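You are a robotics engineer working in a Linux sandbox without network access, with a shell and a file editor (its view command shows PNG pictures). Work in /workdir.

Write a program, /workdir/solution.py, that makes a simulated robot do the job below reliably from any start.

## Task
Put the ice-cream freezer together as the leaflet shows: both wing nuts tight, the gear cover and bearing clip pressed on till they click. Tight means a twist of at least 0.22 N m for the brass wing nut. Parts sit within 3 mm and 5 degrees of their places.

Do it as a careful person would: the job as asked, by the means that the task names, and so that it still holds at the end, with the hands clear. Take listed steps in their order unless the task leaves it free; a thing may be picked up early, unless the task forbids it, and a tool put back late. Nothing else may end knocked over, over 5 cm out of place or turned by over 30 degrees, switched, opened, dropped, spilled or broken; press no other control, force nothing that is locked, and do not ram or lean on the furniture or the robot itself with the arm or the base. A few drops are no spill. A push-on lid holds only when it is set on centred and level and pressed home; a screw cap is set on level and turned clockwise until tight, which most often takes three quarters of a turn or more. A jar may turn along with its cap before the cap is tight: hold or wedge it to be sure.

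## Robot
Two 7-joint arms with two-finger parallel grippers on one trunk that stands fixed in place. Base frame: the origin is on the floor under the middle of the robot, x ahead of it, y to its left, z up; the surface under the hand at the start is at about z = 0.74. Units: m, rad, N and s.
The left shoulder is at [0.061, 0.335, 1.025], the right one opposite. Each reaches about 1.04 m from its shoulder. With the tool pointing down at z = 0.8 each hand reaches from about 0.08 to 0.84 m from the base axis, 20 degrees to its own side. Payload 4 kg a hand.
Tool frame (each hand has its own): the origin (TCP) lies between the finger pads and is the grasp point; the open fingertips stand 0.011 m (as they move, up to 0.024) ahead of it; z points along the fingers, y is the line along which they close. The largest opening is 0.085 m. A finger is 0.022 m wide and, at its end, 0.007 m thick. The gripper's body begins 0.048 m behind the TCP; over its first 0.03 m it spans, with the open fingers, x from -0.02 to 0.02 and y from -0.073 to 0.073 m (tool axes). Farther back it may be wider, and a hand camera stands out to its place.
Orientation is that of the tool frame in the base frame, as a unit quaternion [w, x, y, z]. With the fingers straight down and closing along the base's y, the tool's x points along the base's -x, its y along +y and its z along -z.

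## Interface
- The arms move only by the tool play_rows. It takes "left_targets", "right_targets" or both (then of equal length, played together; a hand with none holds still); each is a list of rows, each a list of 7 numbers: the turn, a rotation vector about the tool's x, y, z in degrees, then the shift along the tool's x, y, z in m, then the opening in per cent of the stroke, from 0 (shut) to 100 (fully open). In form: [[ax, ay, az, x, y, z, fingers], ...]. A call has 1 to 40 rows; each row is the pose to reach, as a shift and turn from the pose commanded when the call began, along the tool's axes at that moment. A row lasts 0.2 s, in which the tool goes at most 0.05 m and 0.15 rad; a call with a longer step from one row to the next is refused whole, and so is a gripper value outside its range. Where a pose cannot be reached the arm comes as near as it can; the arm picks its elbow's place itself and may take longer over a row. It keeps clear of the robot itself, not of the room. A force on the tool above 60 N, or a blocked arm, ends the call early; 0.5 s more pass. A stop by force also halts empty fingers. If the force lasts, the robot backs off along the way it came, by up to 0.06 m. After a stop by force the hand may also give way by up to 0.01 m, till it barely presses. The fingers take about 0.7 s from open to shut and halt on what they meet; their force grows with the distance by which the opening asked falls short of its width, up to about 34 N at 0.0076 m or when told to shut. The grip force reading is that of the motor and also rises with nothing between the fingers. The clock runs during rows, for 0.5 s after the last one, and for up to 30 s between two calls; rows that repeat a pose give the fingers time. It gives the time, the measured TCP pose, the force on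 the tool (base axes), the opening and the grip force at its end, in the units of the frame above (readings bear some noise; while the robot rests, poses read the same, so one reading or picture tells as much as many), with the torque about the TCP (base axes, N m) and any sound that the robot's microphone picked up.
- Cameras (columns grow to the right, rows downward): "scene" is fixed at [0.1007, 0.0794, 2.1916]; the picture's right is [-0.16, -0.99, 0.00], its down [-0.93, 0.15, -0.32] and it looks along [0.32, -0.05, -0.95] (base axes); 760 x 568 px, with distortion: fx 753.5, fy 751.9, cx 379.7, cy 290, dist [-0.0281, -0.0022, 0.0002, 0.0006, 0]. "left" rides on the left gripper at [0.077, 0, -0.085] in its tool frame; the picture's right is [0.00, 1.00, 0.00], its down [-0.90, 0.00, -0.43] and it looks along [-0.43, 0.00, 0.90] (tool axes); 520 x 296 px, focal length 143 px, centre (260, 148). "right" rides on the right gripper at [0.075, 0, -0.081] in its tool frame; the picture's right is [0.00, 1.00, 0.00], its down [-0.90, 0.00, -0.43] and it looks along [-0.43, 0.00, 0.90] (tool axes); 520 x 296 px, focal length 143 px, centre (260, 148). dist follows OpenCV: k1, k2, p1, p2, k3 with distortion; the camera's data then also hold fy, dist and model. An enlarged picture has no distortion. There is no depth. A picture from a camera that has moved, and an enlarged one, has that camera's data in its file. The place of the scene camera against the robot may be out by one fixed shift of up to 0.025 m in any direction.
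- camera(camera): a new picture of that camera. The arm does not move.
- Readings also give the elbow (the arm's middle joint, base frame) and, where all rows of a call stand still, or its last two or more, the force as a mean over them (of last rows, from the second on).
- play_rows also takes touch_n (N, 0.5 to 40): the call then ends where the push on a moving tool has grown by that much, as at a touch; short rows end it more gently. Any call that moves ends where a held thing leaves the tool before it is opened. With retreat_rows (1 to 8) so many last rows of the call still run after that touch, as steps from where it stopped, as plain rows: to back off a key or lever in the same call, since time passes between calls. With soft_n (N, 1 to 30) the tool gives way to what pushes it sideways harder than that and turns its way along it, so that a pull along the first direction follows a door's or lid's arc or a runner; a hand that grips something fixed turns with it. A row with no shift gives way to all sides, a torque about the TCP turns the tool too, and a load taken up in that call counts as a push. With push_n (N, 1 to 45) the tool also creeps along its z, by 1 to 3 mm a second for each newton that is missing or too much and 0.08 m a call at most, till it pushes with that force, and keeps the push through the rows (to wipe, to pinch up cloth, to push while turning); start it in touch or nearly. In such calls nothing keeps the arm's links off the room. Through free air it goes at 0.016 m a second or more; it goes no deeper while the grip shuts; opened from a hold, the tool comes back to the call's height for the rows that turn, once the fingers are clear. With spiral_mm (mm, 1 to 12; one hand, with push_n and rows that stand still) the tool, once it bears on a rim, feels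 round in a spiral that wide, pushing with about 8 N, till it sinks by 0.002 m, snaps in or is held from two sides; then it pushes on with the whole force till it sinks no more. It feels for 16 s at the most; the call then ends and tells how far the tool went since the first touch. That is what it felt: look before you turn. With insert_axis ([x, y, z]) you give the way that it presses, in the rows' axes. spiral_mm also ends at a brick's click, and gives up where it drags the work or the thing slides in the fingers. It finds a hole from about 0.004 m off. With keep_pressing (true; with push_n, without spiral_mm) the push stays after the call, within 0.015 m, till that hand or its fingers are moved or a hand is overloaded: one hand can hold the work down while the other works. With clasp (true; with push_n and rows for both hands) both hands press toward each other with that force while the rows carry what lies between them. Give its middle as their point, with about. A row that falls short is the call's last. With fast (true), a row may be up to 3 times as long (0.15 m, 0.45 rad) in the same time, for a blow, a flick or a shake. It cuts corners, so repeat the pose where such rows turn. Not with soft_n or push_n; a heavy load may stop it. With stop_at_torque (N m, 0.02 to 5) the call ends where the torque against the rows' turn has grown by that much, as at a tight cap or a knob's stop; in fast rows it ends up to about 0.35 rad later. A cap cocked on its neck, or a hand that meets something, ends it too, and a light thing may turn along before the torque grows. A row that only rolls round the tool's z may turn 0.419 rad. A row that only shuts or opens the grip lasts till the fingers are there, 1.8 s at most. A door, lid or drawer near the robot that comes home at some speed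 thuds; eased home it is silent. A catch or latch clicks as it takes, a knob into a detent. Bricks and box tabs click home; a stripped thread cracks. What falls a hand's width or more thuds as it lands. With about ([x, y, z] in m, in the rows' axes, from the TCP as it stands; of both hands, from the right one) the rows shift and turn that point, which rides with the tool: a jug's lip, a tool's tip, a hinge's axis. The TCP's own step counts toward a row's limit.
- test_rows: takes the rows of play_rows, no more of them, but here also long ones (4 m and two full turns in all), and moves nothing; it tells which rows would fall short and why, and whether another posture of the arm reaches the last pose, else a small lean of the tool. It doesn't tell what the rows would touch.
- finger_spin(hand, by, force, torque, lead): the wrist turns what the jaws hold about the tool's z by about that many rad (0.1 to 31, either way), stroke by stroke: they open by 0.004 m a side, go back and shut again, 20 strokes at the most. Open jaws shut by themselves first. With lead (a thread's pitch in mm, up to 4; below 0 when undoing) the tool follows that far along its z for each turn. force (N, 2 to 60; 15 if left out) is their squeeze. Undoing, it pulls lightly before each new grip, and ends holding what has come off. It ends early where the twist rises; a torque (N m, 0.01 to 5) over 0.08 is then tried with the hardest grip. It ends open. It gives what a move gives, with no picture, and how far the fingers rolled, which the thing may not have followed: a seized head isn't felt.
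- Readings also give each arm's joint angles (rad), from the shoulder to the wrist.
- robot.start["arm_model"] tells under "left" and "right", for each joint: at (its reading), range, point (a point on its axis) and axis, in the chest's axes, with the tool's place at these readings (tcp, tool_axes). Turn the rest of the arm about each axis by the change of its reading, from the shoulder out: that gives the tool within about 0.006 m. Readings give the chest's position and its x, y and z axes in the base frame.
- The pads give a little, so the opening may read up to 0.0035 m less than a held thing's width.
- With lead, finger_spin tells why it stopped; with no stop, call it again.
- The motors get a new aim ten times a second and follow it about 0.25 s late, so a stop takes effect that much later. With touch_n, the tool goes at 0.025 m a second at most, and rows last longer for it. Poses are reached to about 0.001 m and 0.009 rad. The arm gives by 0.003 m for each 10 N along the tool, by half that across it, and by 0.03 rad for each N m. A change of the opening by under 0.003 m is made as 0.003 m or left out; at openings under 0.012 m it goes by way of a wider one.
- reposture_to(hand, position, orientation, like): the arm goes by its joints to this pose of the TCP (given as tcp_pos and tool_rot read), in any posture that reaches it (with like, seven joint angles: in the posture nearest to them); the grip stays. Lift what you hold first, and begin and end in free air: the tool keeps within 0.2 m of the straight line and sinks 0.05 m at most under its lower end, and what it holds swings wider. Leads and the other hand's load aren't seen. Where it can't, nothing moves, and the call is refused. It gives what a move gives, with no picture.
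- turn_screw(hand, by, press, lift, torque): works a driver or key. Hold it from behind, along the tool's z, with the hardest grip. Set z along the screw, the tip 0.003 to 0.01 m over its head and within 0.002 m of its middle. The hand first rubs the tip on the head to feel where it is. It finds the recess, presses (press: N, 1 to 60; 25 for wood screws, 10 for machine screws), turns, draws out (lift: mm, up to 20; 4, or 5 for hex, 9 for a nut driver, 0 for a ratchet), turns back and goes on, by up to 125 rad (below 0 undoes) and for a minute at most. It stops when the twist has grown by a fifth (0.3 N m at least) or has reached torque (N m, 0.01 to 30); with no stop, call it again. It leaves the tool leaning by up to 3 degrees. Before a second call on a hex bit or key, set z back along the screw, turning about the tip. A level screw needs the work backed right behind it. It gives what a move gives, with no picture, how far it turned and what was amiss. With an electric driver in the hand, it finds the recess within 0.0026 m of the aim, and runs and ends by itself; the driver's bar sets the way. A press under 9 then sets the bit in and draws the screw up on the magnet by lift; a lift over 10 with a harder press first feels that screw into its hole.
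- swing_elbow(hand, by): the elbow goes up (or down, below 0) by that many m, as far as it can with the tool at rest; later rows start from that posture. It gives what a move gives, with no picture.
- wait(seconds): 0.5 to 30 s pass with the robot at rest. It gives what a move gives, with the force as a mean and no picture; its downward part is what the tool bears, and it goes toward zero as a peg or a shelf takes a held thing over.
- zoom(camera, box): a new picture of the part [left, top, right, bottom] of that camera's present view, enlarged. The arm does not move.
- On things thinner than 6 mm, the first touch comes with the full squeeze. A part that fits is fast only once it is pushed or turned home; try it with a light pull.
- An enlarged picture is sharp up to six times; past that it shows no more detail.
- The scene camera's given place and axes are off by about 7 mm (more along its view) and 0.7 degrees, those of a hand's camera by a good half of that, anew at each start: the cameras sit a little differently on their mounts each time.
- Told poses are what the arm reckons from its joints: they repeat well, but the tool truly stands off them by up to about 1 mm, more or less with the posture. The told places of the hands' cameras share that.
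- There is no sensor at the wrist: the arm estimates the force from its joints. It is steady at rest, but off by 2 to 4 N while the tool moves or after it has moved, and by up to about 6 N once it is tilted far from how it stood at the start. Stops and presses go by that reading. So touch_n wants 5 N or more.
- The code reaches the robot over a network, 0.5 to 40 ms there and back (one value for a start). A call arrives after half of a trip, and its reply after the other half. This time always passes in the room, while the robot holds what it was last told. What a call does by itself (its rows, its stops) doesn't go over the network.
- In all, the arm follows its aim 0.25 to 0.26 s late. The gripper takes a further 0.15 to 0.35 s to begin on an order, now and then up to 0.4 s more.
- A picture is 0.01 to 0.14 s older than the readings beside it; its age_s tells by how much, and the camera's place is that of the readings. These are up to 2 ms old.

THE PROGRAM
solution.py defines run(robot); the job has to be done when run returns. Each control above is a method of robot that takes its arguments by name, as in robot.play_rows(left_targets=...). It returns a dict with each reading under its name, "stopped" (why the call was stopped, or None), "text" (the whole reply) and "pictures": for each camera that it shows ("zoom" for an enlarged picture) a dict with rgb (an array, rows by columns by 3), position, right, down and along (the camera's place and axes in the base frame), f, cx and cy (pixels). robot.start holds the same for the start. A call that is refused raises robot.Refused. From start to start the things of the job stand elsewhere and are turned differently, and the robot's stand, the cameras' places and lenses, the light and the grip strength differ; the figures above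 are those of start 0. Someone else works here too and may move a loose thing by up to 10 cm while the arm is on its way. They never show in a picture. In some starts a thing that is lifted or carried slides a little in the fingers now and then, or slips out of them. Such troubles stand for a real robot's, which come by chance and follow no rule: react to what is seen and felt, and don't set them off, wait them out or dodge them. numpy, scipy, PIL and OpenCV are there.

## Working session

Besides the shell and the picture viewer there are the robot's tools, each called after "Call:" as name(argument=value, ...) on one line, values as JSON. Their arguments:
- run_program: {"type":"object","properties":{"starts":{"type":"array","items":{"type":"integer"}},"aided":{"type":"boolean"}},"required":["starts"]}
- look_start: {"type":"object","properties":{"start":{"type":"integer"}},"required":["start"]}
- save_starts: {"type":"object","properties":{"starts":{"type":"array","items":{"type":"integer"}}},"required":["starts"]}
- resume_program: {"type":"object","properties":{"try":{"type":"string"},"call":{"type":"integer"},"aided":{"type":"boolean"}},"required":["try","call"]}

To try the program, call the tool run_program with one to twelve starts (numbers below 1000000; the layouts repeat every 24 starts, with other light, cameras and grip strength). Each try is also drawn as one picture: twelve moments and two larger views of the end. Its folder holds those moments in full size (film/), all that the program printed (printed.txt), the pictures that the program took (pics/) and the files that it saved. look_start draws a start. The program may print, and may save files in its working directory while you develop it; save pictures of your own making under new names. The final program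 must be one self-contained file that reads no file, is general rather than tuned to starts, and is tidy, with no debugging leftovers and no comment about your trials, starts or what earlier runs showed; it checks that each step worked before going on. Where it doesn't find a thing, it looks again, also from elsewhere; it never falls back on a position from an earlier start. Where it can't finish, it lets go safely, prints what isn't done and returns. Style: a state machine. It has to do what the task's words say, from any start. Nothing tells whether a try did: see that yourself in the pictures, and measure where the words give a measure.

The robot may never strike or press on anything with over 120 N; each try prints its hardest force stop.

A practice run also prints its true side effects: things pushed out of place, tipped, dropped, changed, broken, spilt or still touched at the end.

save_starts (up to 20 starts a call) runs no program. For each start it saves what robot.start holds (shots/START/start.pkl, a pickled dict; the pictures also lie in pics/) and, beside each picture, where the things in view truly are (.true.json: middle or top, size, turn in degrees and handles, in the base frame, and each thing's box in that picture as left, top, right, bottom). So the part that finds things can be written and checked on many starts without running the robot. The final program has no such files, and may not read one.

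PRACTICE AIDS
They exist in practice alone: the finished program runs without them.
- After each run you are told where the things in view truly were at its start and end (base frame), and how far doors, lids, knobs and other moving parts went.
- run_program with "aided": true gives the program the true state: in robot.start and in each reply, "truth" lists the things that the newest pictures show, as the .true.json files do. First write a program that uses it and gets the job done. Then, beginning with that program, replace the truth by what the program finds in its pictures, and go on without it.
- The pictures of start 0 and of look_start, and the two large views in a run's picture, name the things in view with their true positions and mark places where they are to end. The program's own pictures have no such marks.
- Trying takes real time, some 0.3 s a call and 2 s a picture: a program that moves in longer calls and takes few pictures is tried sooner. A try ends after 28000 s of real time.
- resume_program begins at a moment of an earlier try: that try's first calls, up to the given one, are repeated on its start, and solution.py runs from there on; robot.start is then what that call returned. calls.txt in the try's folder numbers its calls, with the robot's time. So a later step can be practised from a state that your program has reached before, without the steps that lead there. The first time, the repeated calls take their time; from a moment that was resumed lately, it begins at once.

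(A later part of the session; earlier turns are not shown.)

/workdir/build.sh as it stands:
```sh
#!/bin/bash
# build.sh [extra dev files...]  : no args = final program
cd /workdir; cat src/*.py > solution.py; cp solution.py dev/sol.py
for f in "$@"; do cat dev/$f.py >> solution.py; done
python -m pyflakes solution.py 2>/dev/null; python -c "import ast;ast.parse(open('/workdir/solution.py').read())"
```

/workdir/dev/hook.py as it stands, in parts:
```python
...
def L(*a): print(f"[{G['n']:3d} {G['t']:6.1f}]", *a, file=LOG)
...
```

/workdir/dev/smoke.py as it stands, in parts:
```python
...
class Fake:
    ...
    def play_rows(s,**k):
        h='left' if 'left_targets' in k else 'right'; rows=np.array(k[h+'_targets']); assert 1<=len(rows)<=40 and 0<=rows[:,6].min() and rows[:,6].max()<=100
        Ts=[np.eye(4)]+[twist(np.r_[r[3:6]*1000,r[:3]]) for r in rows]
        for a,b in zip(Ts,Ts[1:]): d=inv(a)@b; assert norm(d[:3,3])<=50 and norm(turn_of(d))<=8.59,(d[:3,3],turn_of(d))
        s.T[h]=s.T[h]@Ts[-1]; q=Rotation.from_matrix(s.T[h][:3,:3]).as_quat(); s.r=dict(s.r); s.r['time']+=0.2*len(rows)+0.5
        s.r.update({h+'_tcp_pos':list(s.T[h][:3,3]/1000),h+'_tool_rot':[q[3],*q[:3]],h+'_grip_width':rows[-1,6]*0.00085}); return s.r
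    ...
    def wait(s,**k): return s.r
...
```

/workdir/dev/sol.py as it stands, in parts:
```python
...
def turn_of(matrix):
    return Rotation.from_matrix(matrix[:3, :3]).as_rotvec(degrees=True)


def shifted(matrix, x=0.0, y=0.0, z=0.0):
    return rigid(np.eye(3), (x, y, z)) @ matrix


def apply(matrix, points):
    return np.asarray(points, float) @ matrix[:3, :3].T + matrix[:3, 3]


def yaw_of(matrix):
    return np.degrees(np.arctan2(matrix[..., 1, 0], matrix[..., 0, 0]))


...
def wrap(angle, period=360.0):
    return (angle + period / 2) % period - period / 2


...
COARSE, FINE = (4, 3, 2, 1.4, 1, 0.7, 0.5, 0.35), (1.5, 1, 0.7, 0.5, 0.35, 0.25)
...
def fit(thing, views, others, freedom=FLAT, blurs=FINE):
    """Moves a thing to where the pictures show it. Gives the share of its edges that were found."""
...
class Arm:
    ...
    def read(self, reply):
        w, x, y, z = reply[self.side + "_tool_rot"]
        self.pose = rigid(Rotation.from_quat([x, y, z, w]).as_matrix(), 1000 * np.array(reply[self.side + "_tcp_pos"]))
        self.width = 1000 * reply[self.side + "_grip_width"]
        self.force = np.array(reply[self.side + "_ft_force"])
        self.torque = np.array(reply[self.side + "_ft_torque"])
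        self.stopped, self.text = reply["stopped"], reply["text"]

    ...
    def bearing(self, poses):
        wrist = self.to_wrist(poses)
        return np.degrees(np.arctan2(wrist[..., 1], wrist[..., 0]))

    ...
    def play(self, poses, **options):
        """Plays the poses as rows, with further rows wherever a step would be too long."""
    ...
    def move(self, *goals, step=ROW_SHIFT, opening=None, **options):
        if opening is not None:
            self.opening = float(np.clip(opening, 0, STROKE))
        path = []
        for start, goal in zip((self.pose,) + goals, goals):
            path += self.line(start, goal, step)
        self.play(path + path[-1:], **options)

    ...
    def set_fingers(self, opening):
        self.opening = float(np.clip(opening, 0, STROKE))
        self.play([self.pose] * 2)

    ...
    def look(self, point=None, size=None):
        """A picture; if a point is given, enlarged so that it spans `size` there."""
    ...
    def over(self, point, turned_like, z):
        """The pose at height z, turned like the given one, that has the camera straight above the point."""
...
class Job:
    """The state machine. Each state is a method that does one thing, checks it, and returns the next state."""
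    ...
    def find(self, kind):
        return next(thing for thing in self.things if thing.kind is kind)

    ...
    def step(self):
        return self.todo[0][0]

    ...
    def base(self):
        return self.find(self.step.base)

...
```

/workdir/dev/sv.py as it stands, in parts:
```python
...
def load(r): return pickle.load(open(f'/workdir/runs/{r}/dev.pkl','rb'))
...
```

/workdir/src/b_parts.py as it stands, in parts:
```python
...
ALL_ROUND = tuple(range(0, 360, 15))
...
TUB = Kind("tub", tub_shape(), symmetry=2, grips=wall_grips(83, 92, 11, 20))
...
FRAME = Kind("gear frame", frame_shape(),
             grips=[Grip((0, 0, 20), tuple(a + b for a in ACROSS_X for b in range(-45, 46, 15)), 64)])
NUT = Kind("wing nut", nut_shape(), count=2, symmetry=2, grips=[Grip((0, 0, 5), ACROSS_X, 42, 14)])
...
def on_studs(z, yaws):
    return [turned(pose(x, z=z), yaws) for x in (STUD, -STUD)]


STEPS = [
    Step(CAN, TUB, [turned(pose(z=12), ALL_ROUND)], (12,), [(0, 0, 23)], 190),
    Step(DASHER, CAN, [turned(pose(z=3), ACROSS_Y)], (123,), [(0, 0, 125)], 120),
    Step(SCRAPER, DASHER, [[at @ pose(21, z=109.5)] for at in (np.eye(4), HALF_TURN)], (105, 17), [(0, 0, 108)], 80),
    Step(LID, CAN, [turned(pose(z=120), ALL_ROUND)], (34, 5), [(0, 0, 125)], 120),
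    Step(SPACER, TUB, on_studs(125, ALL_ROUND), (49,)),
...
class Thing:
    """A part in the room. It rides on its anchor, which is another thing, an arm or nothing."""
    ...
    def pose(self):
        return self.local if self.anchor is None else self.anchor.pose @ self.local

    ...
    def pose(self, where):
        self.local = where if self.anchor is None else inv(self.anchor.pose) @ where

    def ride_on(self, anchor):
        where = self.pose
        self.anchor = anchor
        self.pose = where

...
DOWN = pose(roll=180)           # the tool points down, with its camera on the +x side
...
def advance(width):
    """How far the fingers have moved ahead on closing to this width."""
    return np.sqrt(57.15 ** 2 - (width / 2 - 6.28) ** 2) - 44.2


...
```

```bash
cd /workdir && for f in hook aided surveyonly smoke plantest lg sv layouts; do echo "#### $f"; cat dev/$f.py; done
```

```text
#### hook


# ================= development hooks =================
import pickle, time, traceback, os
AIDED_SURVEY = True
LOG = open('log.txt', 'w', buffering=1); VIEWS = []; FITS = []; G = dict(truth=[], t=0, job=None, state='', n=0)
NAMES = {'wooden freezer tub': TUB, 'cream cylinder': CAN, 'dasher': DASHER, 'white scraper': SCRAPER, 'cylinder lid': LID, 'blue gear frame': FRAME,
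         'black spacer': SPACER, 'brass crown gear': GEAR, 'freezer crank': CRANK, 'brass wing nut': NUT, 'blue gear cover': COVER, 'black bearing clip': CLIP}
def L(*a): print(f"[{G['n']:3d} {G['t']:6.1f}]", *a, file=LOG)
def f1(v, n=1): return '(' + ' '.join(f'{x:.{n}f}' for x in np.ravel(v)) + ')'
def P6(T): return f1(np.r_[T[:3, 3], Rotation.from_matrix(T[:3, :3]).as_euler('ZYX', degrees=True)])
def true_pose(t):
    k = NAMES[t['name']]; c = np.array(t['centre']) * 1000; z = t['foot_top_z'][0] * 1000; yaw = t['yaw']
    if k is FRAME: return pose(*c[:2], z, yaw=yaw) @ pose(y=-37)
    if k is SCRAPER: return pose(*c, yaw=yaw, pitch=t['tilt']) @ pose(-6.2, z=46)
    if k is CRANK: return pose(*c[:2], 740, yaw=yaw - 68.6) @ pose(-29.4, 26.7) @ k.rest
    return pose(*c[:2], z, yaw=yaw)
def near_truth(th):
    c = [t for t in G['truth'] if NAMES.get(t['name']) is th.kind]
    return min(c, key=lambda t: norm(np.array(t['centre']) * 1000 - th.middle)) if c else None
def tstr(th):
    t = near_truth(th)
    return '' if t is None else f"TRUE {f1(true_pose(t)[:3, 3], 0)} yaw {t['yaw']:.0f} tilt {t['tilt']}"
class Spy:
    def __init__(s, r): s.r = r; s.start = r.start; s.Refused = r.Refused; G['truth'] = r.start.get('truth') or []
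    def __getattr__(s, name):
        fn = getattr(s.r, name)
        def call(**k):
            G['n'] += 1
            r = fn(**k); G['t'] = r.get('time', G['t'])
            if r.get('truth'): G['truth'] = r['truth']
            if name not in ('camera', 'zoom'):
                h = k.get('hand') or ('left' if 'left_targets' in k else 'right'); rows = k.get(h + '_targets', [])
                o = {a: (np.round(b, 2).tolist() if not isinstance(b, str) else b) for a, b in k.items() if 'targets' not in a and a != 'hand'}
                x = {a: b for a, b in r.items() if not (a.split('_')[0] in ('left', 'right') or a.startswith('chest') or 'joints allow' in a or a in ('text', 'time', 'truth', 'pictures', 'stopped', 'stops so far'))}
                q = r[h + '_tool_rot']; T = rigid(Rotation.from_quat(q[1:] + q[:1]).as_matrix(), 1000 * np.array(r[h + '_tcp_pos']))
                err = ''
                if rows and G.get('from') is not None:
                    w = G['from'] @ twist(np.r_[np.array(rows[-1][3:6]) * 1000, rows[-1][:3]]); err = 'e' + f1(np.r_[T[:3, 3] - w[:3, 3], turn_of(T @ inv(w))])
                L(' ', h[0], name if name != 'play_rows' else f'{len(rows)}r', o or '', P6(T @ DOWN), err, 'F' + f1(r[h + '_ft_force'], 0), f"Tz{r[h + '_ft_torque'][2]:.2f} w{1000 * r[h + '_grip_width']:.1f}", r['stopped'] or '', x or '')
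            return r
        return call
_read = Arm.read
def read(s, r): _read(s, r); G.setdefault('last', {})[s.side] = s.pose
Arm.read = read
_pr = Spy.__getattr__
def ga(s, name):
    c = _pr(s, name)
    def call(**k):
        G['from'] = G['last']['left' if 'left_targets' in k else 'right'] if name == 'play_rows' else None
        return c(**k)
    return call
Spy.__getattr__ = ga
_view_of = Arm.view_of
def view_of(s, p):
    v = _view_of(s, p); v.id = len(VIEWS)
    VIEWS.append(dict(rgb=v.rgb, f=p['f'], cx=p['cx'], cy=p['cy'], side=s.side, tool=v.tool, width=v.width, mount=s.mount, truth=G['truth'], state=G['state'], call=G['n'], told_mount=s.told_mount))
    return v
Arm.view_of = view_of
def snap(things): return [(t.kind.name, t.pose, t.rest, t.done) for t in things]
_fit = fit
def fit(th, views, others, freedom=FLAT, blurs=FINE):
    a = th.pose; r = _fit(th, views, others, freedom, blurs); d = inv(a) @ th.pose
    if G.get('quiet'): return r
    FITS.append(dict(kind=th.kind.name, before=a, after=th.pose, rest=th.rest, views=[v.id for v in views], others=snap([o for o in others if o is not th]), freedom=freedom, blurs=blurs, share=r, state=G['state'], mounts={x.side: x.mount for x in G['job'].arms}))
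    L(f'  FIT#{len(FITS) - 1}', th.kind.name, [v.id for v in views], f'share {r:.2f}', 'd' + f1(np.r_[d[:3, 3], turn_of(d)]), P6(th.pose), tstr(th))
    return r
def dev_run(robot):
    job = G['job'] = Job(Spy(robot))
    for name in STATES:
        def wrapped(fn=getattr(job, name), name=name):
            G['state'] = name
            t0 = time.process_time()
            L('==', name, job.todo[0][0].kind.name if job.todo else '')
            r = fn()
            if name == 'choose' and job.plan and job.todo:
                L('  PLAN', job.arm.side, 'reloc' * job.relocating, job.part.kind.name, f'cost {job.plan.cost:.1f}', P6(job.part.pose @ job.plan.hold @ DOWN), '->', P6(job.plan.place @ job.plan.hold @ DOWN), f'cpu {time.process_time() - t0:.1f}')
            return r
        setattr(job, name, wrapped)
    try: job.run()
    except Exception: L(traceback.format_exc()); print(traceback.format_exc()[-700:])
    finally:
        pickle.dump(dict(views=VIEWS, fits=FITS, things=snap(job.things), mounts={x.side: x.mount for x in job.arms}), open('dev.pkl', 'wb'))
        print('left', len(job.todo), 't', G['t'])
run = dev_run
STATES = 'wake survey calibrate choose approach grasp carry insert set_down tighten release check finish'.split()
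#### aided
def wake(s):
    s.finger_views = {}
    for arm in s.arms: s.park(arm)
    for arm in s.arms:
        arm.set_fingers(45)
        s.finger_views[arm] = [arm.look(apply(arm.pose, (0, 0, -3)), 60)]
    return s.survey
def survey(s):
    for t in s.robot.start['truth']:
        if t['name'] in NAMES: s.things.append(Thing(NAMES[t['name']], true_pose(t)))
    a, b = [t for t in s.things if t.kind is SCRAPER]
    stand = Thing(STAND, pose(*(a.pose[:2, 3] + b.pose[:2, 3]) / 2, TABLE, yaw=yaw_of(a.pose))); s.things.append(stand)
    for t, at in zip((a, b), ON_STAND): t.anchor = stand; t.local = at
    tub = s.find(TUB); tub.done = True
    tub.pose = pose(*tub.pose[:3, 3], yaw=wrap(yaw_of(tub.pose) + 45, 180) - 45)
    for arm in s.arms:
        best = None
        for dx, dy, dz in product((-6, 0, 6), repeat=3):
            arm.mount = rigid(arm.told_mount, CAMERA + (dx, dy, dz))
            sh = fit_mount(arm, s.finger_views[arm], (2.5, 1.5, 1, .6, .4, .25))
            if best is None or sh > best[0]: best = (sh, arm.mount)
        arm.mount = best[1]; L('fingers', arm.side, best[0], P6(inv(rigid(arm.told_mount, CAMERA)) @ arm.mount))
        arm.opening = 85
        for x, y in ((720, 400), (700, 120), (520, 250)):
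            s.travel(arm, arm.over(np.array([x, y * arm.sign]), DOWN, 1085))
            arm.look()
            for dx in (0,):
                for dy in (-150, 150): arm.look(np.array([(x + 640) / 2 - 20, y * arm.sign + dy, TABLE]), 420)
        views = []
        for a in (-120, 0, 120):
            tool = pose(*tub.pose[:2, 3], 1010, yaw=arm.bearing(tub.pose @ DOWN) + a) @ DOWN
            s.travel(arm, tool); views.append(arm.look(apply(tub.pose, (0, 0, 120)), 250))
        sh = fit_mount(arm, s.finger_views[arm], COARSE, tub, views)
        L('mount', arm.side, sh, P6(inv(rigid(arm.told_mount, CAMERA)) @ arm.mount), P6(tub.pose), tstr(tub))
    return s.choose
Job.wake = wake; Job.survey = survey; Job.calibrate = survey
#### surveyonly
def wake(s):
    for arm in s.arms:
        s.park(arm)
    for arm in s.arms:
        arm.set_fingers(45)
        arm.look(apply(arm.pose, (0, 0, -3)), 60)
        arm.opening = 85
        for x, y in ((660, 450), (660, 270), (660, 90), (780, 120), (520, 120)):
            y *= arm.sign
            s.travel(arm, arm.over(np.array([x, y]), pose(pitch=-10 if x < 700 else -20) @ DOWN, 1120 if x < 700 else 1080))
            if x == 660:
                for xx in (510, 800): arm.look(np.array([xx, y, TABLE]), 310)
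            else: arm.look(np.array([x + 20, y, TABLE]), 380)
        s.park(arm)
Job.wake = wake; Job.survey = Job.calibrate = wake
#### smoke
"""kinematic stand-in robot, to catch programming errors before a real try"""
import sys,os,pickle,copy; os.chdir('/tmp'); sys.path.insert(0,'/workdir')
from solution import *
import solution
from layouts import layout
class Fake:
    class Refused(Exception): pass
    def __init__(s,k):
        s.start=pickle.load(open(f'/workdir/shots/{k}/start.pkl','rb')); s.start['truth']=layout(k); s.r=dict(s.start); s.r['time']=0; s.T={}; s.M={}
        for h in('left','right'):
            q=s.r[h+'_tool_rot']; s.T[h]=rigid(Rotation.from_quat(list(q[1:])+[q[0]]).as_matrix(),1000*np.array(s.r[h+'_tcp_pos'])); s.M[h]=s.T[h][:3,:3].T@picture_axes(s.start['pictures'][h])
    def play_rows(s,**k):
        h='left' if 'left_targets' in k else 'right'; rows=np.array(k[h+'_targets']); assert 1<=len(rows)<=40 and 0<=rows[:,6].min() and rows[:,6].max()<=100
        Ts=[np.eye(4)]+[twist(np.r_[r[3:6]*1000,r[:3]]) for r in rows]
        for a,b in zip(Ts,Ts[1:]): d=inv(a)@b; assert norm(d[:3,3])<=50 and norm(turn_of(d))<=8.59,(d[:3,3],turn_of(d))
        s.T[h]=s.T[h]@Ts[-1]; q=Rotation.from_matrix(s.T[h][:3,:3]).as_quat(); s.r=dict(s.r); s.r['time']+=0.2*len(rows)+0.5
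        s.r.update({h+'_tcp_pos':list(s.T[h][:3,3]/1000),h+'_tool_rot':[q[3],*q[:3]],h+'_grip_width':rows[-1,6]*0.00085}); return s.r
    def finger_spin(s,**k): return s.r
    def wait(s,**k): return s.r
    def camera(s,camera):
        R=s.T[camera][:3,:3]@s.M[camera]; p=dict(rgb=np.zeros((296,520,3),np.uint8),right=R[:,0],down=R[:,1],along=R[:,2],f=143.,cx=260.,cy=148.); return dict(pictures={camera:p})
    def zoom(s,camera,box):
        assert 0<=box[0]<box[2]<=520 and 0<=box[1]<box[3]<=296,box
        p=s.camera(camera)['pictures'][camera]; k=520/(box[2]-box[0]); p.update(f=143*k,cx=(260-box[0])*k,cy=(148-box[1])*k); return dict(pictures={'zoom':p})
run(Fake(int(sys.argv[1])))
#### plantest
import sys,os,pickle,time; os.chdir('/tmp'); sys.path.insert(0,'/workdir')
from solution import *
from layouts import layout
class R: Refused=Exception
for s in eval(sys.argv[1]):
    R.start=pickle.load(open(f'/workdir/shots/{s}/start.pkl','rb')); job=Job(R)
    for t in layout(s):
        if t['name'] in NAMES: job.things.append(Thing(NAMES[t['name']],true_pose(t)))
    a,b=[t for t in job.things if t.kind is SCRAPER]
    stand=Thing(STAND,pose(*(a.pose[:2,3]+b.pose[:2,3])/2,TABLE,yaw=yaw_of(a.pose))); job.things.append(stand)
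    for t,at in zip((a,b),ON_STAND): t.anchor=stand; t.local=at
    tub=job.find(TUB); tub.done=True; tub.pose=pose(*tub.pose[:3,3],yaw=wrap(yaw_of(tub.pose)+45,180)-45)
    o=f'{s}:'; t0=time.time()
    while job.todo:
        try: job.choose()
        except Trouble as e:
            o+=f' **{job.step.kind.name}**'; p=[t for t in job.things if t.kind is job.step.kind and not t.done][0]; p.pose=job.base.pose@job.todo[0][1][0]; p.done=True; job.todo.pop(0); continue
        lean=Rotation.from_matrix((job.plan.hold@DOWN)[:3,:3]).as_euler('ZYX',degrees=True)[1]
        o+=f" {'>'*job.relocating}{job.part.kind.name.split()[-1][:3]}{job.arm.side[0].upper()}{lean:.0f}"
        job.part.anchor=None; job.part.pose=job.plan.place
        if not job.relocating: job.part.done=True; job.todo.pop(0)
    print(o.replace('-0','0'),f'{time.time()-t0:.0f}s',flush=True)
#### lg
"""lg.py RUN first_call last_call [filter regex] [width] : compact log; repeated touches are left out"""
import sys,re,glob
r,a,b=sys.argv[1],int(sys.argv[2]),int(sys.argv[3]); pat=sys.argv[4] if len(sys.argv)>4 else '.'
last=None
for l in open(glob.glob(f'/workdir/runs/{r}/log.txt')[0]):
    m=re.match(r'\[\s*(\d+)\s+([\d.]+)\]\s*(.*)',l)
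    if not m: continue
    if not a<=int(m[1])<=b or not re.search(pat,m[3]): continue
    t=m[3]
    t=re.sub(r''',? ?\{?['"]stopped in row.*''','',t)
    t=re.sub(r'stopped in row (\d+) \(\w+ hand\): ','',t).replace('the force on the tool changed by as much as was asked','TOUCH')
    t=re.sub(r'; the commanded pose[^{]*','',t); t=re.sub(r"\{'touch_n': [\d.]+\} ",'t ',t); t=re.sub(r",? ?'insert_axis': \[.*?\]",'',t)
    t=re.sub(r'(?<![\d.])-?0\.0(?!\d)','0',t).replace("'",'').replace(' 0 0)',')').replace('the left tool went since the first touch','went').replace('the right tool went since the first touch','went')
    t=re.sub(r' e\((\S+ \S+ [^ )]+)[^)]*\)',r' e(\1)',t)
    z=re.search(r't \(\S+ \S+ (\S+)',t); z=float(z[1].rstrip(')')) if z and 'TOUCH' in t else None
    if z is not None and last is not None and abs(z-last)<0.5: continue
    last=z
    print(m[1],t[:int(sys.argv[5]) if len(sys.argv)>5 else 220])
#### sv
"""sv.py RUN [view ids] cols scale | RUN f[fit ids] : show views, or fits with model overlay"""
import sys,pickle,numpy as np,cv2
sys.path.insert(0,'/workdir/dev')
from sol import *
from mont import mont
KINDS={k.name:k for k in globals().values() if isinstance(k,Kind)}
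def load(r): return pickle.load(open(f'/workdir/runs/{r}/dev.pkl','rb'))
class A:
    def __init__(s,m,w): s.mount=m; s.width=w
def mkview(d,mounts=None):
    return View(d,A((mounts or {}).get(d['side'],d['mount']),d['width']),d['tool'])
def mkthing(name,T,rest=None,done=False):
    t=Thing(KINDS[name],T); t.rest=t.rest if rest is None else rest; t.done=done; return t
def bright(im): return (255*(im/255.)**0.7).astype(np.uint8)
def overlay(v,things,others=(),im=None,col=(255,0,255)):
    im=bright(v.rgb) if im is None else im
    for t in things:
        P,T=t.shape.edges(apply(inv(t.pose),v.camera[:3,3])); W=apply(t.pose,P); ok=v.shows(W,[o for o in others if o is not t])
        for p in v.project(W[ok]): cv2.circle(im,tuple(np.round(p*16).astype(int)),9,col,-1,cv2.LINE_AA,4)
    return im
if __name__=='__main__':
    ims=[];tags=[];a=sys.argv[1:]; cols=3; sc=1.0
    while a:
        if a[0][0]=='-': cols,sc=int(a[0][1:].split('x')[0]),float(a[0].split('x')[1]); a=a[1:]; continue
        D=load(a[0]); q=a[1]; a=a[2:]
        if q[0]=='f':
            for i in eval(q[1:]):
                F=D['fits'][i]
                for k in F['views']:
                    ims.append(overlay(mkview(D['views'][k],F['mounts']),[mkthing(F['kind'],F['after'],F['rest'])],[mkthing(*o) for o in F['others']])); tags.append(f'f{i} v{k}')
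        else:
            for k in eval(q): ims.append(bright(D['views'][k]['rgb'])); tags.append(f"v{k} {D['views'][k]['state']}")
    mont(ims,cols,'/workdir/pics/m.png',sc,tags)
#### layouts
import json,numpy as np
def layout(s):
    d={}
    for c in ['scene','left','right']:
        for t in json.load(open(f'/workdir/shots/{s%24}/pics/000_{c}.true.json'))['things']:
            d[(t['name'],tuple(t['centre']))]=t
    return list(d.values())
```

View /workdir/start0/pics/000_scene.png

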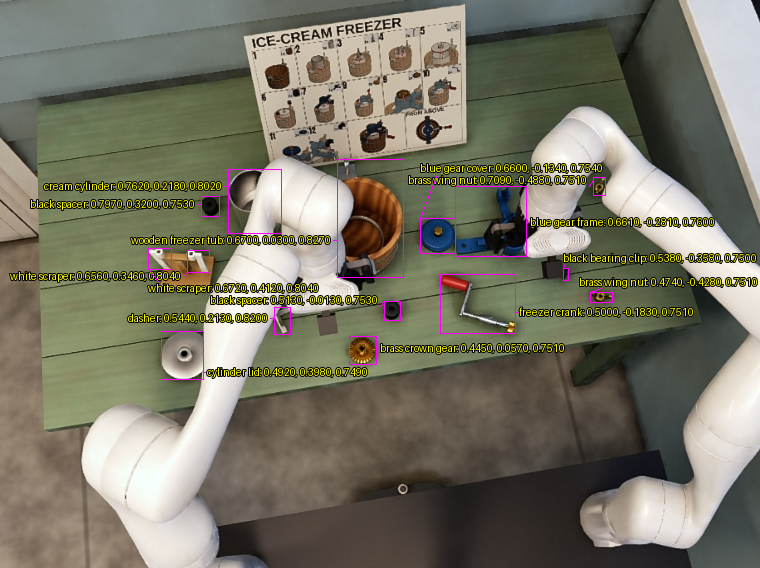

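```bash
cd /workdir && ls runs pics | head -80; cat dev/mont.py; python dev/sv.py 009_start26 "range(0,18)" -4x0.8
```

```text
pics:
m.png
m0.png
m1.png
m2.png
m3.png

runs:
003_start0
004_start0
005_start0
005_start1
005_start10
006_start0
007_start10
007_start3
007_start4
008_start10
008_start3
008_start4
009_start24
009_start26
009_start31
009_start32
009_start33
009_start38
009_start39
009_start40
009_start41
009_start44
009_start46
009_start47
import pickle,sys,cv2,numpy as np
def mont(ims,cols,out,scale=1.0,tags=None):
    h=max(i.shape[0] for i in ims);w=max(i.shape[1] for i in ims)
    rows=(len(ims)+cols-1)//cols
    W=np.zeros((rows*h,cols*w,3),np.uint8)
    for k,im in enumerate(ims):
        im=np.ascontiguousarray(im).copy()
        if tags: cv2.putText(im,str(tags[k]),(4,14),cv2.FONT_HERSHEY_SIMPLEX,0.5,(255,255,0),1,cv2.LINE_AA)
        W[k//cols*h:k//cols*h+im.shape[0],k%cols*w:k%cols*w+im.shape[1]]=im
    if scale!=1: W=cv2.resize(W,None,fx=scale,fy=scale,interpolation=cv2.INTER_CUBIC if scale>1 else cv2.INTER_AREA)
    cv2.imwrite(out,W[:,:,::-1])
if __name__=='__main__':
    L=pickle.load(open(sys.argv[1],'rb'))
    idx=eval(sys.argv[2]) if len(sys.argv)>2 else range(len(L))
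    idx=[i for i in idx if i<len(L)]
    mont([L[i]['rgb'] for i in idx],int(sys.argv[3]) if len(sys.argv)>3 else 3,'/workdir/pics/m.png',float(sys.argv[4]) if len(sys.argv)>4 else 1,[f"{i} {L[i]['tag']}" for i in idx])
```

View /workdir/pics/m.png

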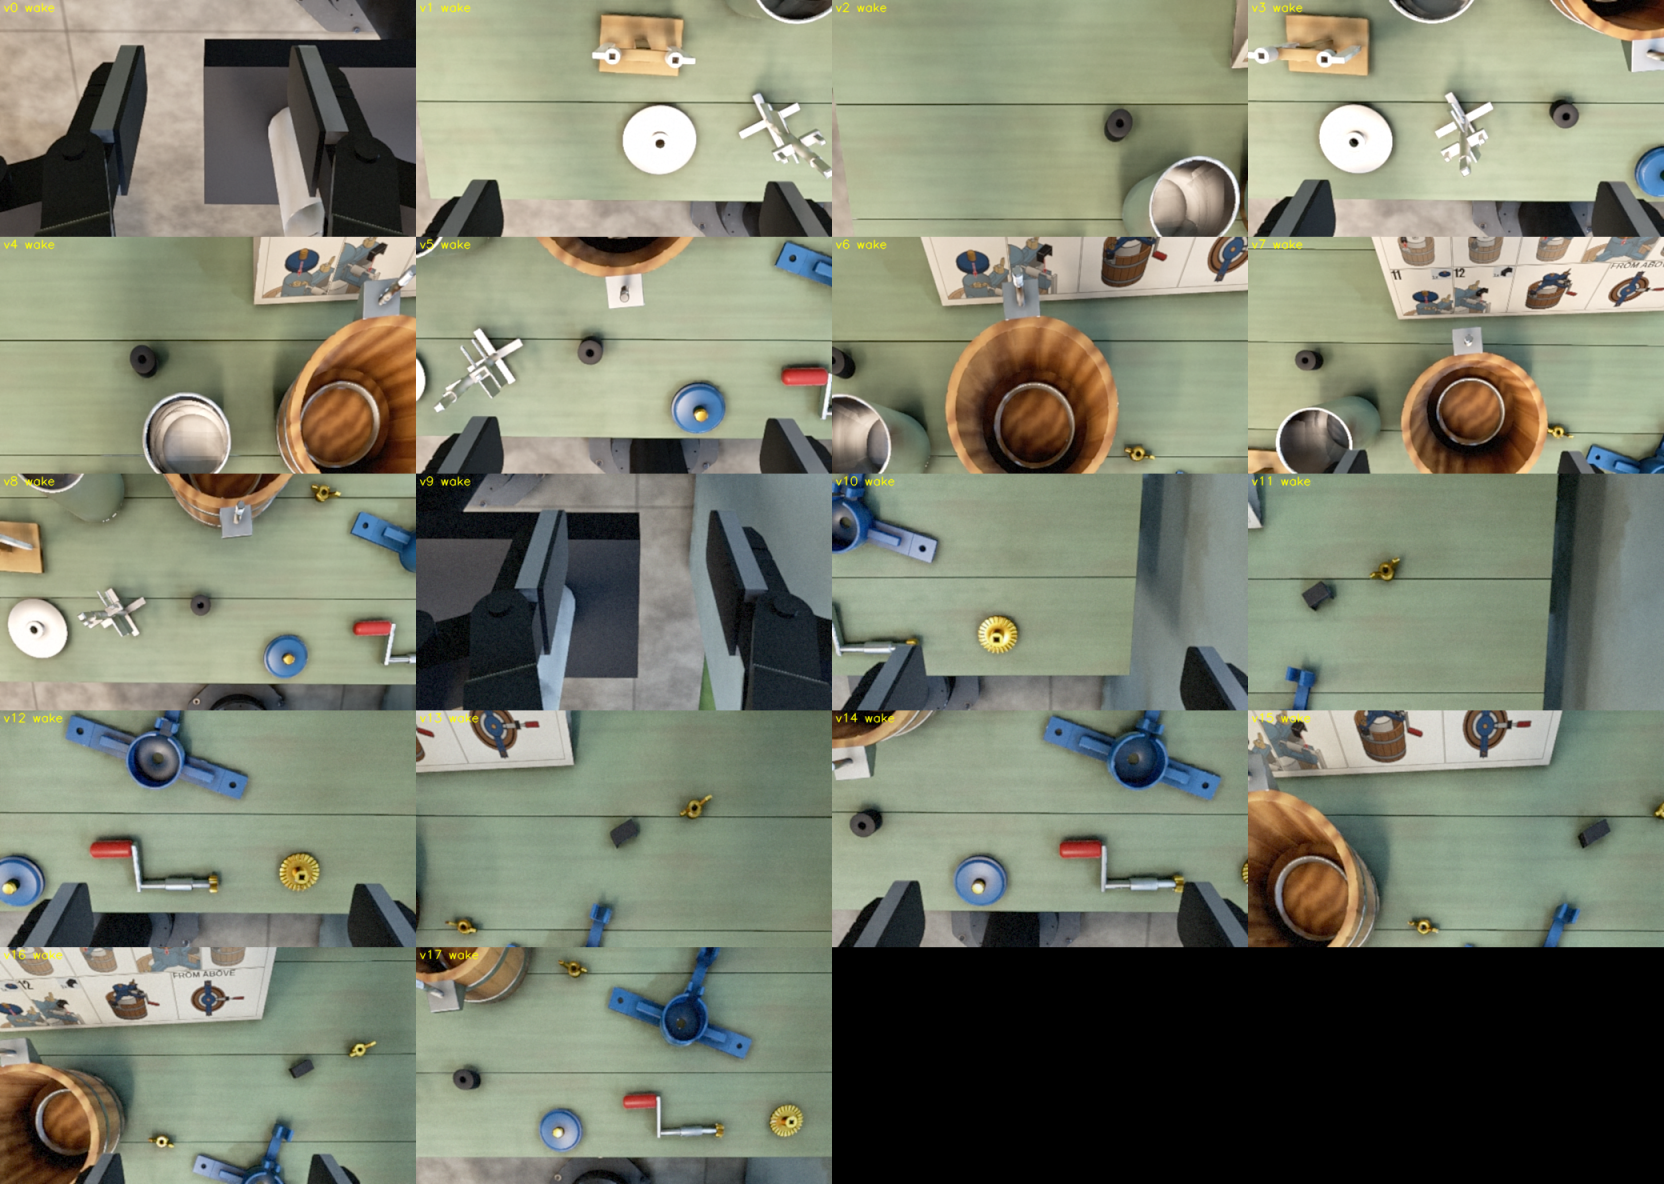

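```bash
cd /workdir && ls runs/008_start4 && for s in 10 4 3; do echo "--- $s"; python dev/lg.py 008_start$s 0 999 '== (choose|check|tighten)|PLAN' 150 | grep -A1 -E 'choose (gear frame|wing nut|crown gear)' ; done; head -5 runs/008_start4/calls.txt; cat runs/008_start4/printed.txt | tail -30 | cut -c1-400
```

```text
calls.txt
dev.pkl
film
film.png
log.txt
pics
printed.txt
solution.py
--- 10
213 == choose gear frame
213 PLAN right  gear frame cost 0.2 (645.1 -190.4 777.8 26.0) -> (575.2 69.4 928.8 29.1) cpu 0
--
238 == choose wing nut
238 PLAN right  wing nut cost 0 (700.0 -400.0 767.0 -35.0) -> (574.0 -29.1 942.0 29.0) cpu 0
--
260 == choose wing nut
260 PLAN right  wing nut cost 1.9 (839.3 -312.3 769.1 3.0 -15.0 0) -> (573.0 165.0 944.1 44.0 -15.0 0) cpu 0
--
283 == choose crown gear
283 PLAN left  crown gear cost 2.6 (551.9 -100.0 776.0 -105.0 10.0 0) -> (581.2 63.6 936.4 -61.4 10.0 0) cpu 1.3
--- 4
211 == choose gear frame
211 PLAN right  gear frame cost 0.5 (651.8 -206.5 778.7 34.0 -5.0 0) -> (593.6 61.2 929.7 28.5 -5.0 0) cpu 0
--
236 == choose wing nut
236 PLAN right  wing nut cost 0 (504.0 -437.0 767.0 27.0) -> (593.7 -36.8 942.0 28.6) cpu 0
--
259 == choose wing nut
259 PLAN right  wing nut cost 1.7 (697.1 -395.4 769.1 70.0 -15.0 0) -> (593.8 157.6 944.1 43.6 -15.0 0) cpu 0
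--
282 == choose crown gear
282 PLAN right  crown gear cost 0.5 (499.1 -354.1 775.3 -25.0 -5.0 0) -> (597.6 62.0 936.5 42.8 -5.0 0) cpu 0
--- 3
212 == choose gear frame
212 PLAN right  gear frame cost 1.1 (651.9 -158.7 779.5 37.0 -10.0 0) -> (621.1 98.0 930.5 40.0 -10.0 0) cpu 0
--
238 == choose wing nut
238 PLAN right  wing nut cost 0 (640.0 -442.0 767.0 -67.0) -> (615.4 1.2 942.0 25.0) cpu 0
--
260 == choose wing nut
260 PLAN right  wing nut cost 3.6 (827.3 -138.0 769.6 65.0 -30.0 0) -> (624.2 191.7 944.6 40.0 -30.0 0) cpu 0
--
282 == choose crown gear
282 PLAN left  crown gear cost 0 (468.0 68.0 774.4 -52.0) -> (631.7 99.3 935.7 -20.2) cpu 0
1 8.2 s play_rows
2 16.3 s play_rows
3 17.8 s play_rows
4 17.8 s zoom
5 19.4 s play_rows
Traceback (most recent call last):
  File "solution.py", line 1096, in dev_run
    try: job.run()
         ~~~~~~~^^
  File "solution.py", line 828, in run
    state = state()
  File "solution.py", line 1091, in wrapped
    r = fn()
  File "solution.py", line 908, in choose
    raise Trouble(f"there is no way to take the {step.kind.name}")
<run_path>.Trouble: there is no way to take the bearing clip

left 1 t 714.3
```

```bash
cd /workdir && cat > dev/mkresume.py <<'E'
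"""mkresume.py RUN CALL -> dev/resume.py : restores the job's state as it was at that call (must be at a `choose`)"""
import sys,pickle,numpy as np
r,c=sys.argv[1],int(sys.argv[2]); D=pickle.load(open(f'/workdir/runs/{r}/dev.pkl','rb'))
told={v['side']:v['told_mount'].tolist() for v in D['views']} or D['told']
if 'snaps' in D:
    S=[s for s in D['snaps'] if s['call']<=c][-1]; things=S['things']; mounts=S['mounts']; assert S['call']==c,[s['call'] for s in D['snaps']]
    told=D['told']
else:
    F=[f for f in D['fits'] if D['views'][f['views'][-1]]['call']<=c][-1]; mounts=F['mounts']
    things=[(*t,None) for t in F['others']+[(F['kind'],F['after'],F['rest'],True)]]
open('/workdir/dev/resume.py','w').write(f'''
R_TOLD={told}; R_MOUNTS={ {k:v.tolist() for k,v in mounts.items()} }
R_THINGS={[(t[0],t[1].tolist(),t[2].tolist(),bool(t[3]),t[4]) for t in things]}
KINDS={{k.name:k for k in list(globals().values()) if isinstance(k,Kind)}}
_init=Arm.__init__
def init(s,robot,side):
    robot.start.setdefault('pictures',{{}})[side]=dict(right=(1,0,0),down=(0,1,0),along=(0,0,1))
    if side+'_tool_rot' not in robot.start: robot.start.update({{k:v for k,v in robot.wait(seconds=0.5).items() if k!='pictures'}})
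    _init(s,robot,side); s.told_mount=np.array(R_TOLD[side]); s.mount=np.array(R_MOUNTS[side]); s.opening=min(s.width,85)
Arm.__init__=init
def wake(s):
    for n,T,rest,done,a in R_THINGS:
        t=Thing(KINDS[n],np.array(T)); t.rest=np.array(rest); t.done=done; s.things.append(t)
    for t,(n,T,rest,done,a) in zip(s.things,R_THINGS):
        if a is not None: t.ride_on(s.things[a])
        elif done and t.kind is not TUB: t.ride_on(s.find(next(x.base for x in STEPS if x.kind is t.kind)))
    s.todo=s.todo[sum(t.done for t in s.things)-1:]
    return s.choose
Job.wake=wake
''')
E
python dev/mkresume.py 008_start10 238 && cat > dev/nut1.py <<'E'
for st in STEPS:
    if st.kind is NUT: st.places=on_studs(167,ALL_ROUND); st.entries=(8,)
def rowsof(arm,poses,openings):
    rows=[]
    for T,o in zip(poses,openings):
        d=inv(arm.pose)@T; r=turn_of(d); rows.append([*map(float,r),*map(float,d[:3,3]/1000),100*o/85])
    return rows
def roll(arm,a,per,dz,opening,**k):
    n=int(np.ceil(abs(a)/per-1e-6)); rows=[[0,0,a*(i+1)/n,0,0,dz*(i+1)/n/1000,100*opening/85] for i in range(n)]
    arm.opening=opening; arm.read(arm.robot.play_rows(**{arm.side+'_targets':rows},**k))
def tighten(s):
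    arm,nut=s.arm,s.part
    nut.ride_on(s.base); arm.load=None; arm.set_fingers(56)
    nut.pose=pose(*apply(s.base.pose,(*s.place[:2,3],167)),yaw=yaw_of(nut.pose))
    b=arm.bearing(arm.pose)
    def see():
        fit(nut,[arm.look(nut.middle,60)],s.things,(1,1,2,0,0,15),(2,)+FINE); L('nut z',nut.pose[2,3]-740,'yaw',yaw_of(nut.pose))
    for k in range(18):
        see()
        h=b+wrap(yaw_of(nut.pose)+90-b-50,180)+50
        T=pose(*nut.pose[:3,3],yaw=h)@pose(z=13)@DOWN@pose(z=-11-advance(42))
        arm.move(T); arm.set_fingers(0); nut.ride_on(arm)
        a=h-(b-90)
        low=nut.pose[2,3]-740<162.5
        roll(arm,a,6 if low else 20,1.25*a/360,0,stop_at_torque=0.25)
        if arm.stopped:
            st=arm.stopped
            arm.play([arm.pose]*3)
            for j in range(12):
                if abs(arm.torque[2])>0.6: break
                roll(arm,2*(j//3+1),2,0,0); arm.read(s.robot.wait(seconds=0.5))
            tq=abs(arm.torque[2])
            nut.ride_on(s.base); arm.set_fingers(56); arm.read(s.robot.wait(seconds=0.5))
            if tq>0.6: see(); break
        nut.ride_on(s.base); arm.set_fingers(56)
        nut.pose=pose(*nut.pose[:3,3],yaw=yaw_of(nut.pose))
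        roll(arm,-min(a,180),23,0,56) if a>179 else None
    arm.move(shifted(arm.pose,z=40)); 
    fr=s.find(FRAME); arm.move(arm.over(fr.middle,arm.pose,1030))
    fit(fr,[arm.look(fr.middle,260)],s.things,(3,3,3,8,8,4),COARSE)
    nut.done=True; s.todo.pop(0)
    return s.choose if s.step.kind is NUT else s.finish
Job.tighten=tighten; Job.survey=Job.calibrate=Job.finish
E
./build.sh hook resume nut1 && sed -n 236,240p runs/008_start10/calls.txt
```

```text
236 342.1 s zoom
237 343.2 s play_rows
238 343.2 s zoom
239 348.7 s play_rows
240 348.7 s zoom
```

Call:
resume_program(try="008_start10", call=238, aided=true)

```text
start 10: the program ran to its end; ended at 1160 s after 549 calls; force stops 0; side effects: none; picture: runs/010_start10/film.png
truly, at the start (base frame, m): wooden freezer tub middle [0.576, 0.07, 0.827], turned -91.0 degrees; cream cylinder middle [0.764, 0.114, 0.802], turned 147.0 degrees; dasher middle [0.509, 0.287, 0.82], turned -62.0 degrees; white scraper middle [0.704, 0.279, 0.804], turned -74.0 degrees; white scraper middle [0.686, 0.345, 0.804], turned 106.0 degrees; cylinder lid middle [0.652, 0.457, 0.749], turned 44.0 degrees; blue gear frame middle [0.682, -0.193, 0.76], turned -94.0 degrees; black spacer middle [0.461, 0.505, 0.753], turned 130.0 degrees; black spacer middle [0.427, 0.151, 0.753], turned 180.0 degrees; brass crown gear middle [0.553, -0.096, 0.751], turned -105.0 degrees; freezer crank middle [0.457, -0.157, 0.751], turned 153.0 degrees; brass wing nut middle [0.845, -0.312, 0.751], turned 93.0 degrees; brass wing nut middle [0.7, -0.4, 0.751], turned 55.0 degrees; blue gear cover middle [0.811, -0.034, 0.754], turned 179.0 degrees; black bearing clip middle [0.553, -0.211, 0.75], turned -167.0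 degrees
truly, at the end (base frame, m): wooden freezer tub middle [0.565, 0.079, 0.827], turned -100.0 degrees; cream cylinder middle [0.566, 0.078, 0.814], turned 107.0 degrees; dasher middle [0.567, 0.078, 0.836], turned -71.0 degrees; white scraper middle [0.575, 0.054, 0.82], turned -71.0 degrees; white scraper middle [0.558, 0.102, 0.82], turned 109.0 degrees; cylinder lid middle [0.566, 0.078, 0.88], turned -10.0 degrees; blue gear frame middle [0.602, 0.073, 0.911], turned -100.0 degrees; black spacer middle [0.548, -0.019, 0.878], turned 67.0 degrees; black spacer middle [0.583, 0.176, 0.878], turned 125.0 degrees; brass crown gear middle [0.553, -0.096, 0.751], turned -105.0 degrees; freezer crank middle [0.457, -0.157, 0.751], turned 153.0 degrees; brass wing nut middle [0.441, 0.16, 0.749], turned -142.0 degrees; brass wing nut middle [0.549, -0.019, 0.91], turned 94.0 degrees; blue gear cover middle [0.811, -0.034, 0.754], turned 179.0 degrees; black bearing clip middle [0.553, -0.211, 0.75], turned -167.0 degrees; drying stand middle [0.694, 0.312, 0.792], turned -75.0 degrees
671, in move
    self.play(path + path[-1:], **options)
    ~~~~~~~~~^^^^^^^^^^^^^^^^^^^^^^^^^^^^^
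  File "solution.py", line 661, in play
    self.read(self.robot.play_rows(**{self.side + "_targets": rows}, **options))
              ~~~~~~~~~~~~~~~~~~~~^^^^^^^^^^^^^^^^^^^^^^^^^^^^^^^^^^^^^^^^^^^^^
  File "solution.py", line 1066, in call
    return c(**k)
  File "solution.py", line 1045, in call
    r = fn(**k); G['t'] = r.get('time', G['t'])
           ~~~~~~~~~~~~^^
Refused: row 1 steps farther than a row can; nothing moved

left 5 t 1159.8
```

```bash
cd /workdir && python dev/lg.py 010_start10 14 175 'stop_at|nut z|wait|TOUCH|==|spiral' 170 | cut -c1-170 | head -120
```

```text
16 r 3r {push_n: 10, spiral_mm: 4} (573.0 -29.9 934.0 29.0 0 -0.4) e(-1.1 -0.7 -7.3) F(-2 0 -2) Tz0.06 w42.0 it sank and bears again, or is held from two sides{went: [-0.
17 == tighten wing nut
19 nut z 167.302716769595 yaw 118.9203272745852
22 r 5r {stop_at_torque: 0.25} (573.8 -29.3 941.7 -59.3 0.1 -0.1) e(-0.1 0.3 0.1) F(2 2 -2) Tz-0.08 w42.0  
24 nut z 166.71822081054313 yaw 30.372803341159827
27 r 9r {stop_at_torque: 0.25} (574.1 -30.2 941.9 -59.3 -0.2 0.1) e(0.6 -1.6 0.1) F(1 -1 2) Tz-0.11 w42.0  
30 nut z 165.79724538033963 yaw -149.4193124161086
33 r 9r {stop_at_torque: 0.25} (572.8 -29.6 941.1 -59.3 -0.1 0.1) e(-0.6 0.6 -0.1) F(2 1 -1) Tz0.06 w42.0  
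36 nut z 165.5522324276069 yaw 30.500005754708745
39 r 9r {stop_at_torque: 0.25} (572.6 -30.0 940.1 -59.6 0.2 0.1) e(-0.4 -0.1 0.1) F(1 -1 -2) Tz-0.02 w42.0  
42 nut z 165.3830488218515 yaw -149.71858100060123
45 r 9r {stop_at_torque: 0.25} (572.1 -30.6 939.6 -45.8 0.2 0.1) e(-0.1 -1.1 0) F(0 0 -2) Tz-0.25 w42.0 the torque grew by the amount asked
48 r wait {seconds: 0.5} (572.1 -30.6 939.6 -47.6 0.2 0.1)  F(0 0 -2) Tz-0.21 w42.0  
50 r wait {seconds: 0.5} (572.1 -30.6 939.6 -49.7 0 0.1)  F(-0 -0 -1) Tz-0.24 w42.0  
52 r wait {seconds: 0.5} (572.1 -30.7 939.6 -51.5 0 0.1)  F(0 0 -2) Tz-0.18 w42.0  
54 r wait {seconds: 0.5} (572.0 -30.7 939.5 -55.7 0.1 0.1)  F(0 -1 -1) Tz-0.12 w42.0  
56 r wait {seconds: 0.5} (572.0 -30.7 939.5 -59.7 0.1 0.1)  F(-1 0 -2) Tz-0.19 w42.0  
58 r wait {seconds: 0.5} (571.9 -30.7 939.5 -63.6 0.1 0.1)  F(-1 -0 -1) Tz-0.09 w42.0  
60 r wait {seconds: 0.5} (571.8 -30.8 939.5 -69.6 0.1 0.1)  F(-0 -0 -1) Tz-0.06 w42.0  
62 r wait {seconds: 0.5} (571.8 -30.8 939.5 -75.7 0.1 0.1)  F(-0 0 -1) Tz-0.12 w42.0  
64 r wait {seconds: 0.5} (571.7 -30.8 939.5 -81.6 0.1 0.1)  F(1 0 -2) Tz-0.01 w42.0  
66 r wait {seconds: 0.5} (571.6 -30.8 939.4 -89.5 0.1 0.1)  F(-1 1 -1) Tz-0.09 w42.0  
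68 r wait {seconds: 0.5} (571.7 -30.8 939.7 -97.5 0.2 0)  F(-2 0 -1) Tz-0.15 w42.0  
70 r wait {seconds: 0.5} (571.6 -30.8 939.7 -105.7 0.2 0)  F(-4 0 -2) Tz-0.17 w42.0  
72 r wait {seconds: 0.5} (572.4 -30.4 939.7 -105.7 0.2 0)  F(-2 1 -2) Tz-0.15 w56.0  
75 nut z 163.91700083842954 yaw -16.170684165314192
78 r 7r {stop_at_torque: 0.25} (571.5 -29.7 938.2 -59.3 0.5 0.2) e(-0.1 1.0 0.2) F(1 -1 -1) Tz-0.25 w42.0  
80 nut z 163.795008293234 yaw -148.61360246739068
83 r 10r {stop_at_torque: 0.25} (571.4 -30.6 938.3 -59.1) e(0 -0.9 0.1) F(-2 -3 -1) Tz0.08 w42.0  
86 nut z 163.22381364713374 yaw 30.557186226746026
89 r 9r {stop_at_torque: 0.25} (571.2 -30.2 938.7 54.8 0.2 0.2) e(0 0.1 0.5) F(1 0 -0) Tz0.03 w42.0 the torque grew by the amount asked
92 r wait {seconds: 0.5} (571.2 -30.2 938.7 52.8 0.1 0.2)  F(1 1 -0) Tz0.05 w42.0  
94 r wait {seconds: 0.5} (571.2 -30.3 938.7 50.6 0.1 0)  F(2 0 -1) Tz0.06 w42.0  
96 r wait {seconds: 0.5} (571.2 -30.3 938.6 49.0 0.1 0.2)  F(1 0 -1) Tz0.01 w42.0  
98 r wait {seconds: 0.5} (571.2 -30.3 938.6 44.7 0.1 0)  F(0 -1 -1) Tz0.08 w42.0  
100 r wait {seconds: 0.5} (571.2 -30.3 938.6 40.7 0.1 0.1)  F(-1 1 -1) Tz0.24 w42.0  
102 r wait {seconds: 0.5} (571.2 -30.3 938.6 36.8 0.1 0.1)  F(-0 0 -1) Tz0.12 w42.0  
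104 r wait {seconds: 0.5} (571.2 -30.3 938.6 30.9 0.1 0.1)  F(-0 0 -1) Tz0.01 w42.0  
106 r wait {seconds: 0.5} (571.2 -30.3 938.6 24.7 0.1 0.1)  F(-1 0 -0) Tz0.05 w42.0  
108 r wait {seconds: 0.5} (571.2 -30.3 938.5 18.6 0.2 0.2)  F(1 1 -1) Tz-0.03 w42.0  
110 r wait {seconds: 0.5} (571.2 -30.3 938.5 11.0 0.2 0.1)  F(1 0 -2) Tz0.06 w42.0  
112 r wait {seconds: 0.5} (571.1 -30.3 938.5 2.6 0.2 0.1)  F(0 -0 -3) Tz-0.03 w42.0  
114 r wait {seconds: 0.5} (571.1 -30.3 938.5 -5.0 0.2 0.1)  F(-1 -1 -2) Tz0.03 w42.0  
116 r wait {seconds: 0.5} (571.2 -30.3 938.5 -5.2 0.2 0.1)  F(-1 -1 -2) Tz0.02 w56.0  
119 nut z 162.75992839792832 yaw -94.9135112855198
122 r 3r {stop_at_torque: 0.25} (571.9 -31.0 937.8 -59.5 0.2 -0.1) e(-0.5 -0.5 0) F(-2 -3 0) Tz-0.02 w42.0  
124 nut z 162.66472783523056 yaw -149.87443891720687
127 r 9r {stop_at_torque: 0.25} (571.0 -30.0 937.1 -59.3) e(-0.1 0.3 0) F(0 0 -1) Tz0.01 w42.0  
130 nut z 161.9795246885751 yaw 30.92850827273752
133 r 31r {stop_at_torque: 0.25} (571.1 -30.1 937.5 101.2 0.1 0.2) e(0.1 0.1 0.6) F(1 -1 -0) Tz0.02 w42.0 the torque grew by the amount asked
136 r wait {seconds: 0.5} (571.1 -30.1 937.5 99.3 0.1 0.2)  F(-1 -0 -0) Tz0.02 w42.0  
138 r wait {seconds: 0.5} (571.1 -30.1 937.5 97.5 0.2 0.2)  F(-1 0 -1) Tz0.05 w42.0  
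140 r wait {seconds: 0.5} (571.1 -30.1 937.5 95.2 0.2 0.2)  F(-0 0 -2) Tz-0.05 w42.0  
142 r wait {seconds: 0.5} (571.1 -30.1 937.4 91.5 0.2 0.2)  F(0 0 -1) Tz0.13 w42.0  
144 r wait {seconds: 0.5} (571.2 -30.1 937.4 87.4 0.2 0.2)  F(0 1 -2) Tz-0.04 w42.0  
146 r wait {seconds: 0.5} (571.2 -30.1 937.4 83.4 0.2 0.2)  F(-0 1 -2) Tz-0.11 w42.0  
148 r wait {seconds: 0.5} (571.2 -30.1 937.4 77.5 0.3 0.2)  F(0 1 -2) Tz-0.20 w42.0  
150 r wait {seconds: 0.5} (571.2 -30.1 937.4 71.2 0.2 0.1)  F(-1 1 -0) Tz-0.02 w42.0  
152 r wait {seconds: 0.5} (571.2 -30.1 937.4 65.6 0.2 0.1)  F(1 1 -1) Tz-0.03 w42.0  
154 r wait {seconds: 0.5} (571.3 -30.1 937.3 57.2 0.1 0.2)  F(-1 1 -1) Tz-0.07 w42.0  
156 r wait {seconds: 0.5} (571.3 -30.1 937.3 49.5 0.2 0.2)  F(-1 1 -1) Tz-0.14 w42.0  
158 r wait {seconds: 0.5} (571.3 -30.2 937.3 41.6 0.2 0.2)  F(-1 1 -0) Tz-0.13 w42.0  
160 r wait {seconds: 0.5} (571.3 -30.2 937.3 41.1 0.2 0.2)  F(-0 1 -1) Tz-0.21 w56.0  
163 nut z 161.54965629356627 yaw -49.36424214650978
166 r 17r {stop_at_torque: 0.25} (571.2 -30.5 937.4 144.8 0 0.3) e(0.1 -0.5 0.1) F(-0 -0 -1) Tz0.05 w39.6  
168 nut z 160.99789787035002 yaw -149.5140330845761
171 r 30r {stop_at_torque: 0.25} (570.7 -30.1 935.2 -59.3 -0.3 -0.2) e(-0.3 0.6 0) F(-0 1 -1) Tz0.10 w42.0  
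174 nut z 160.94218893107882 yaw 30.8065506322508
```

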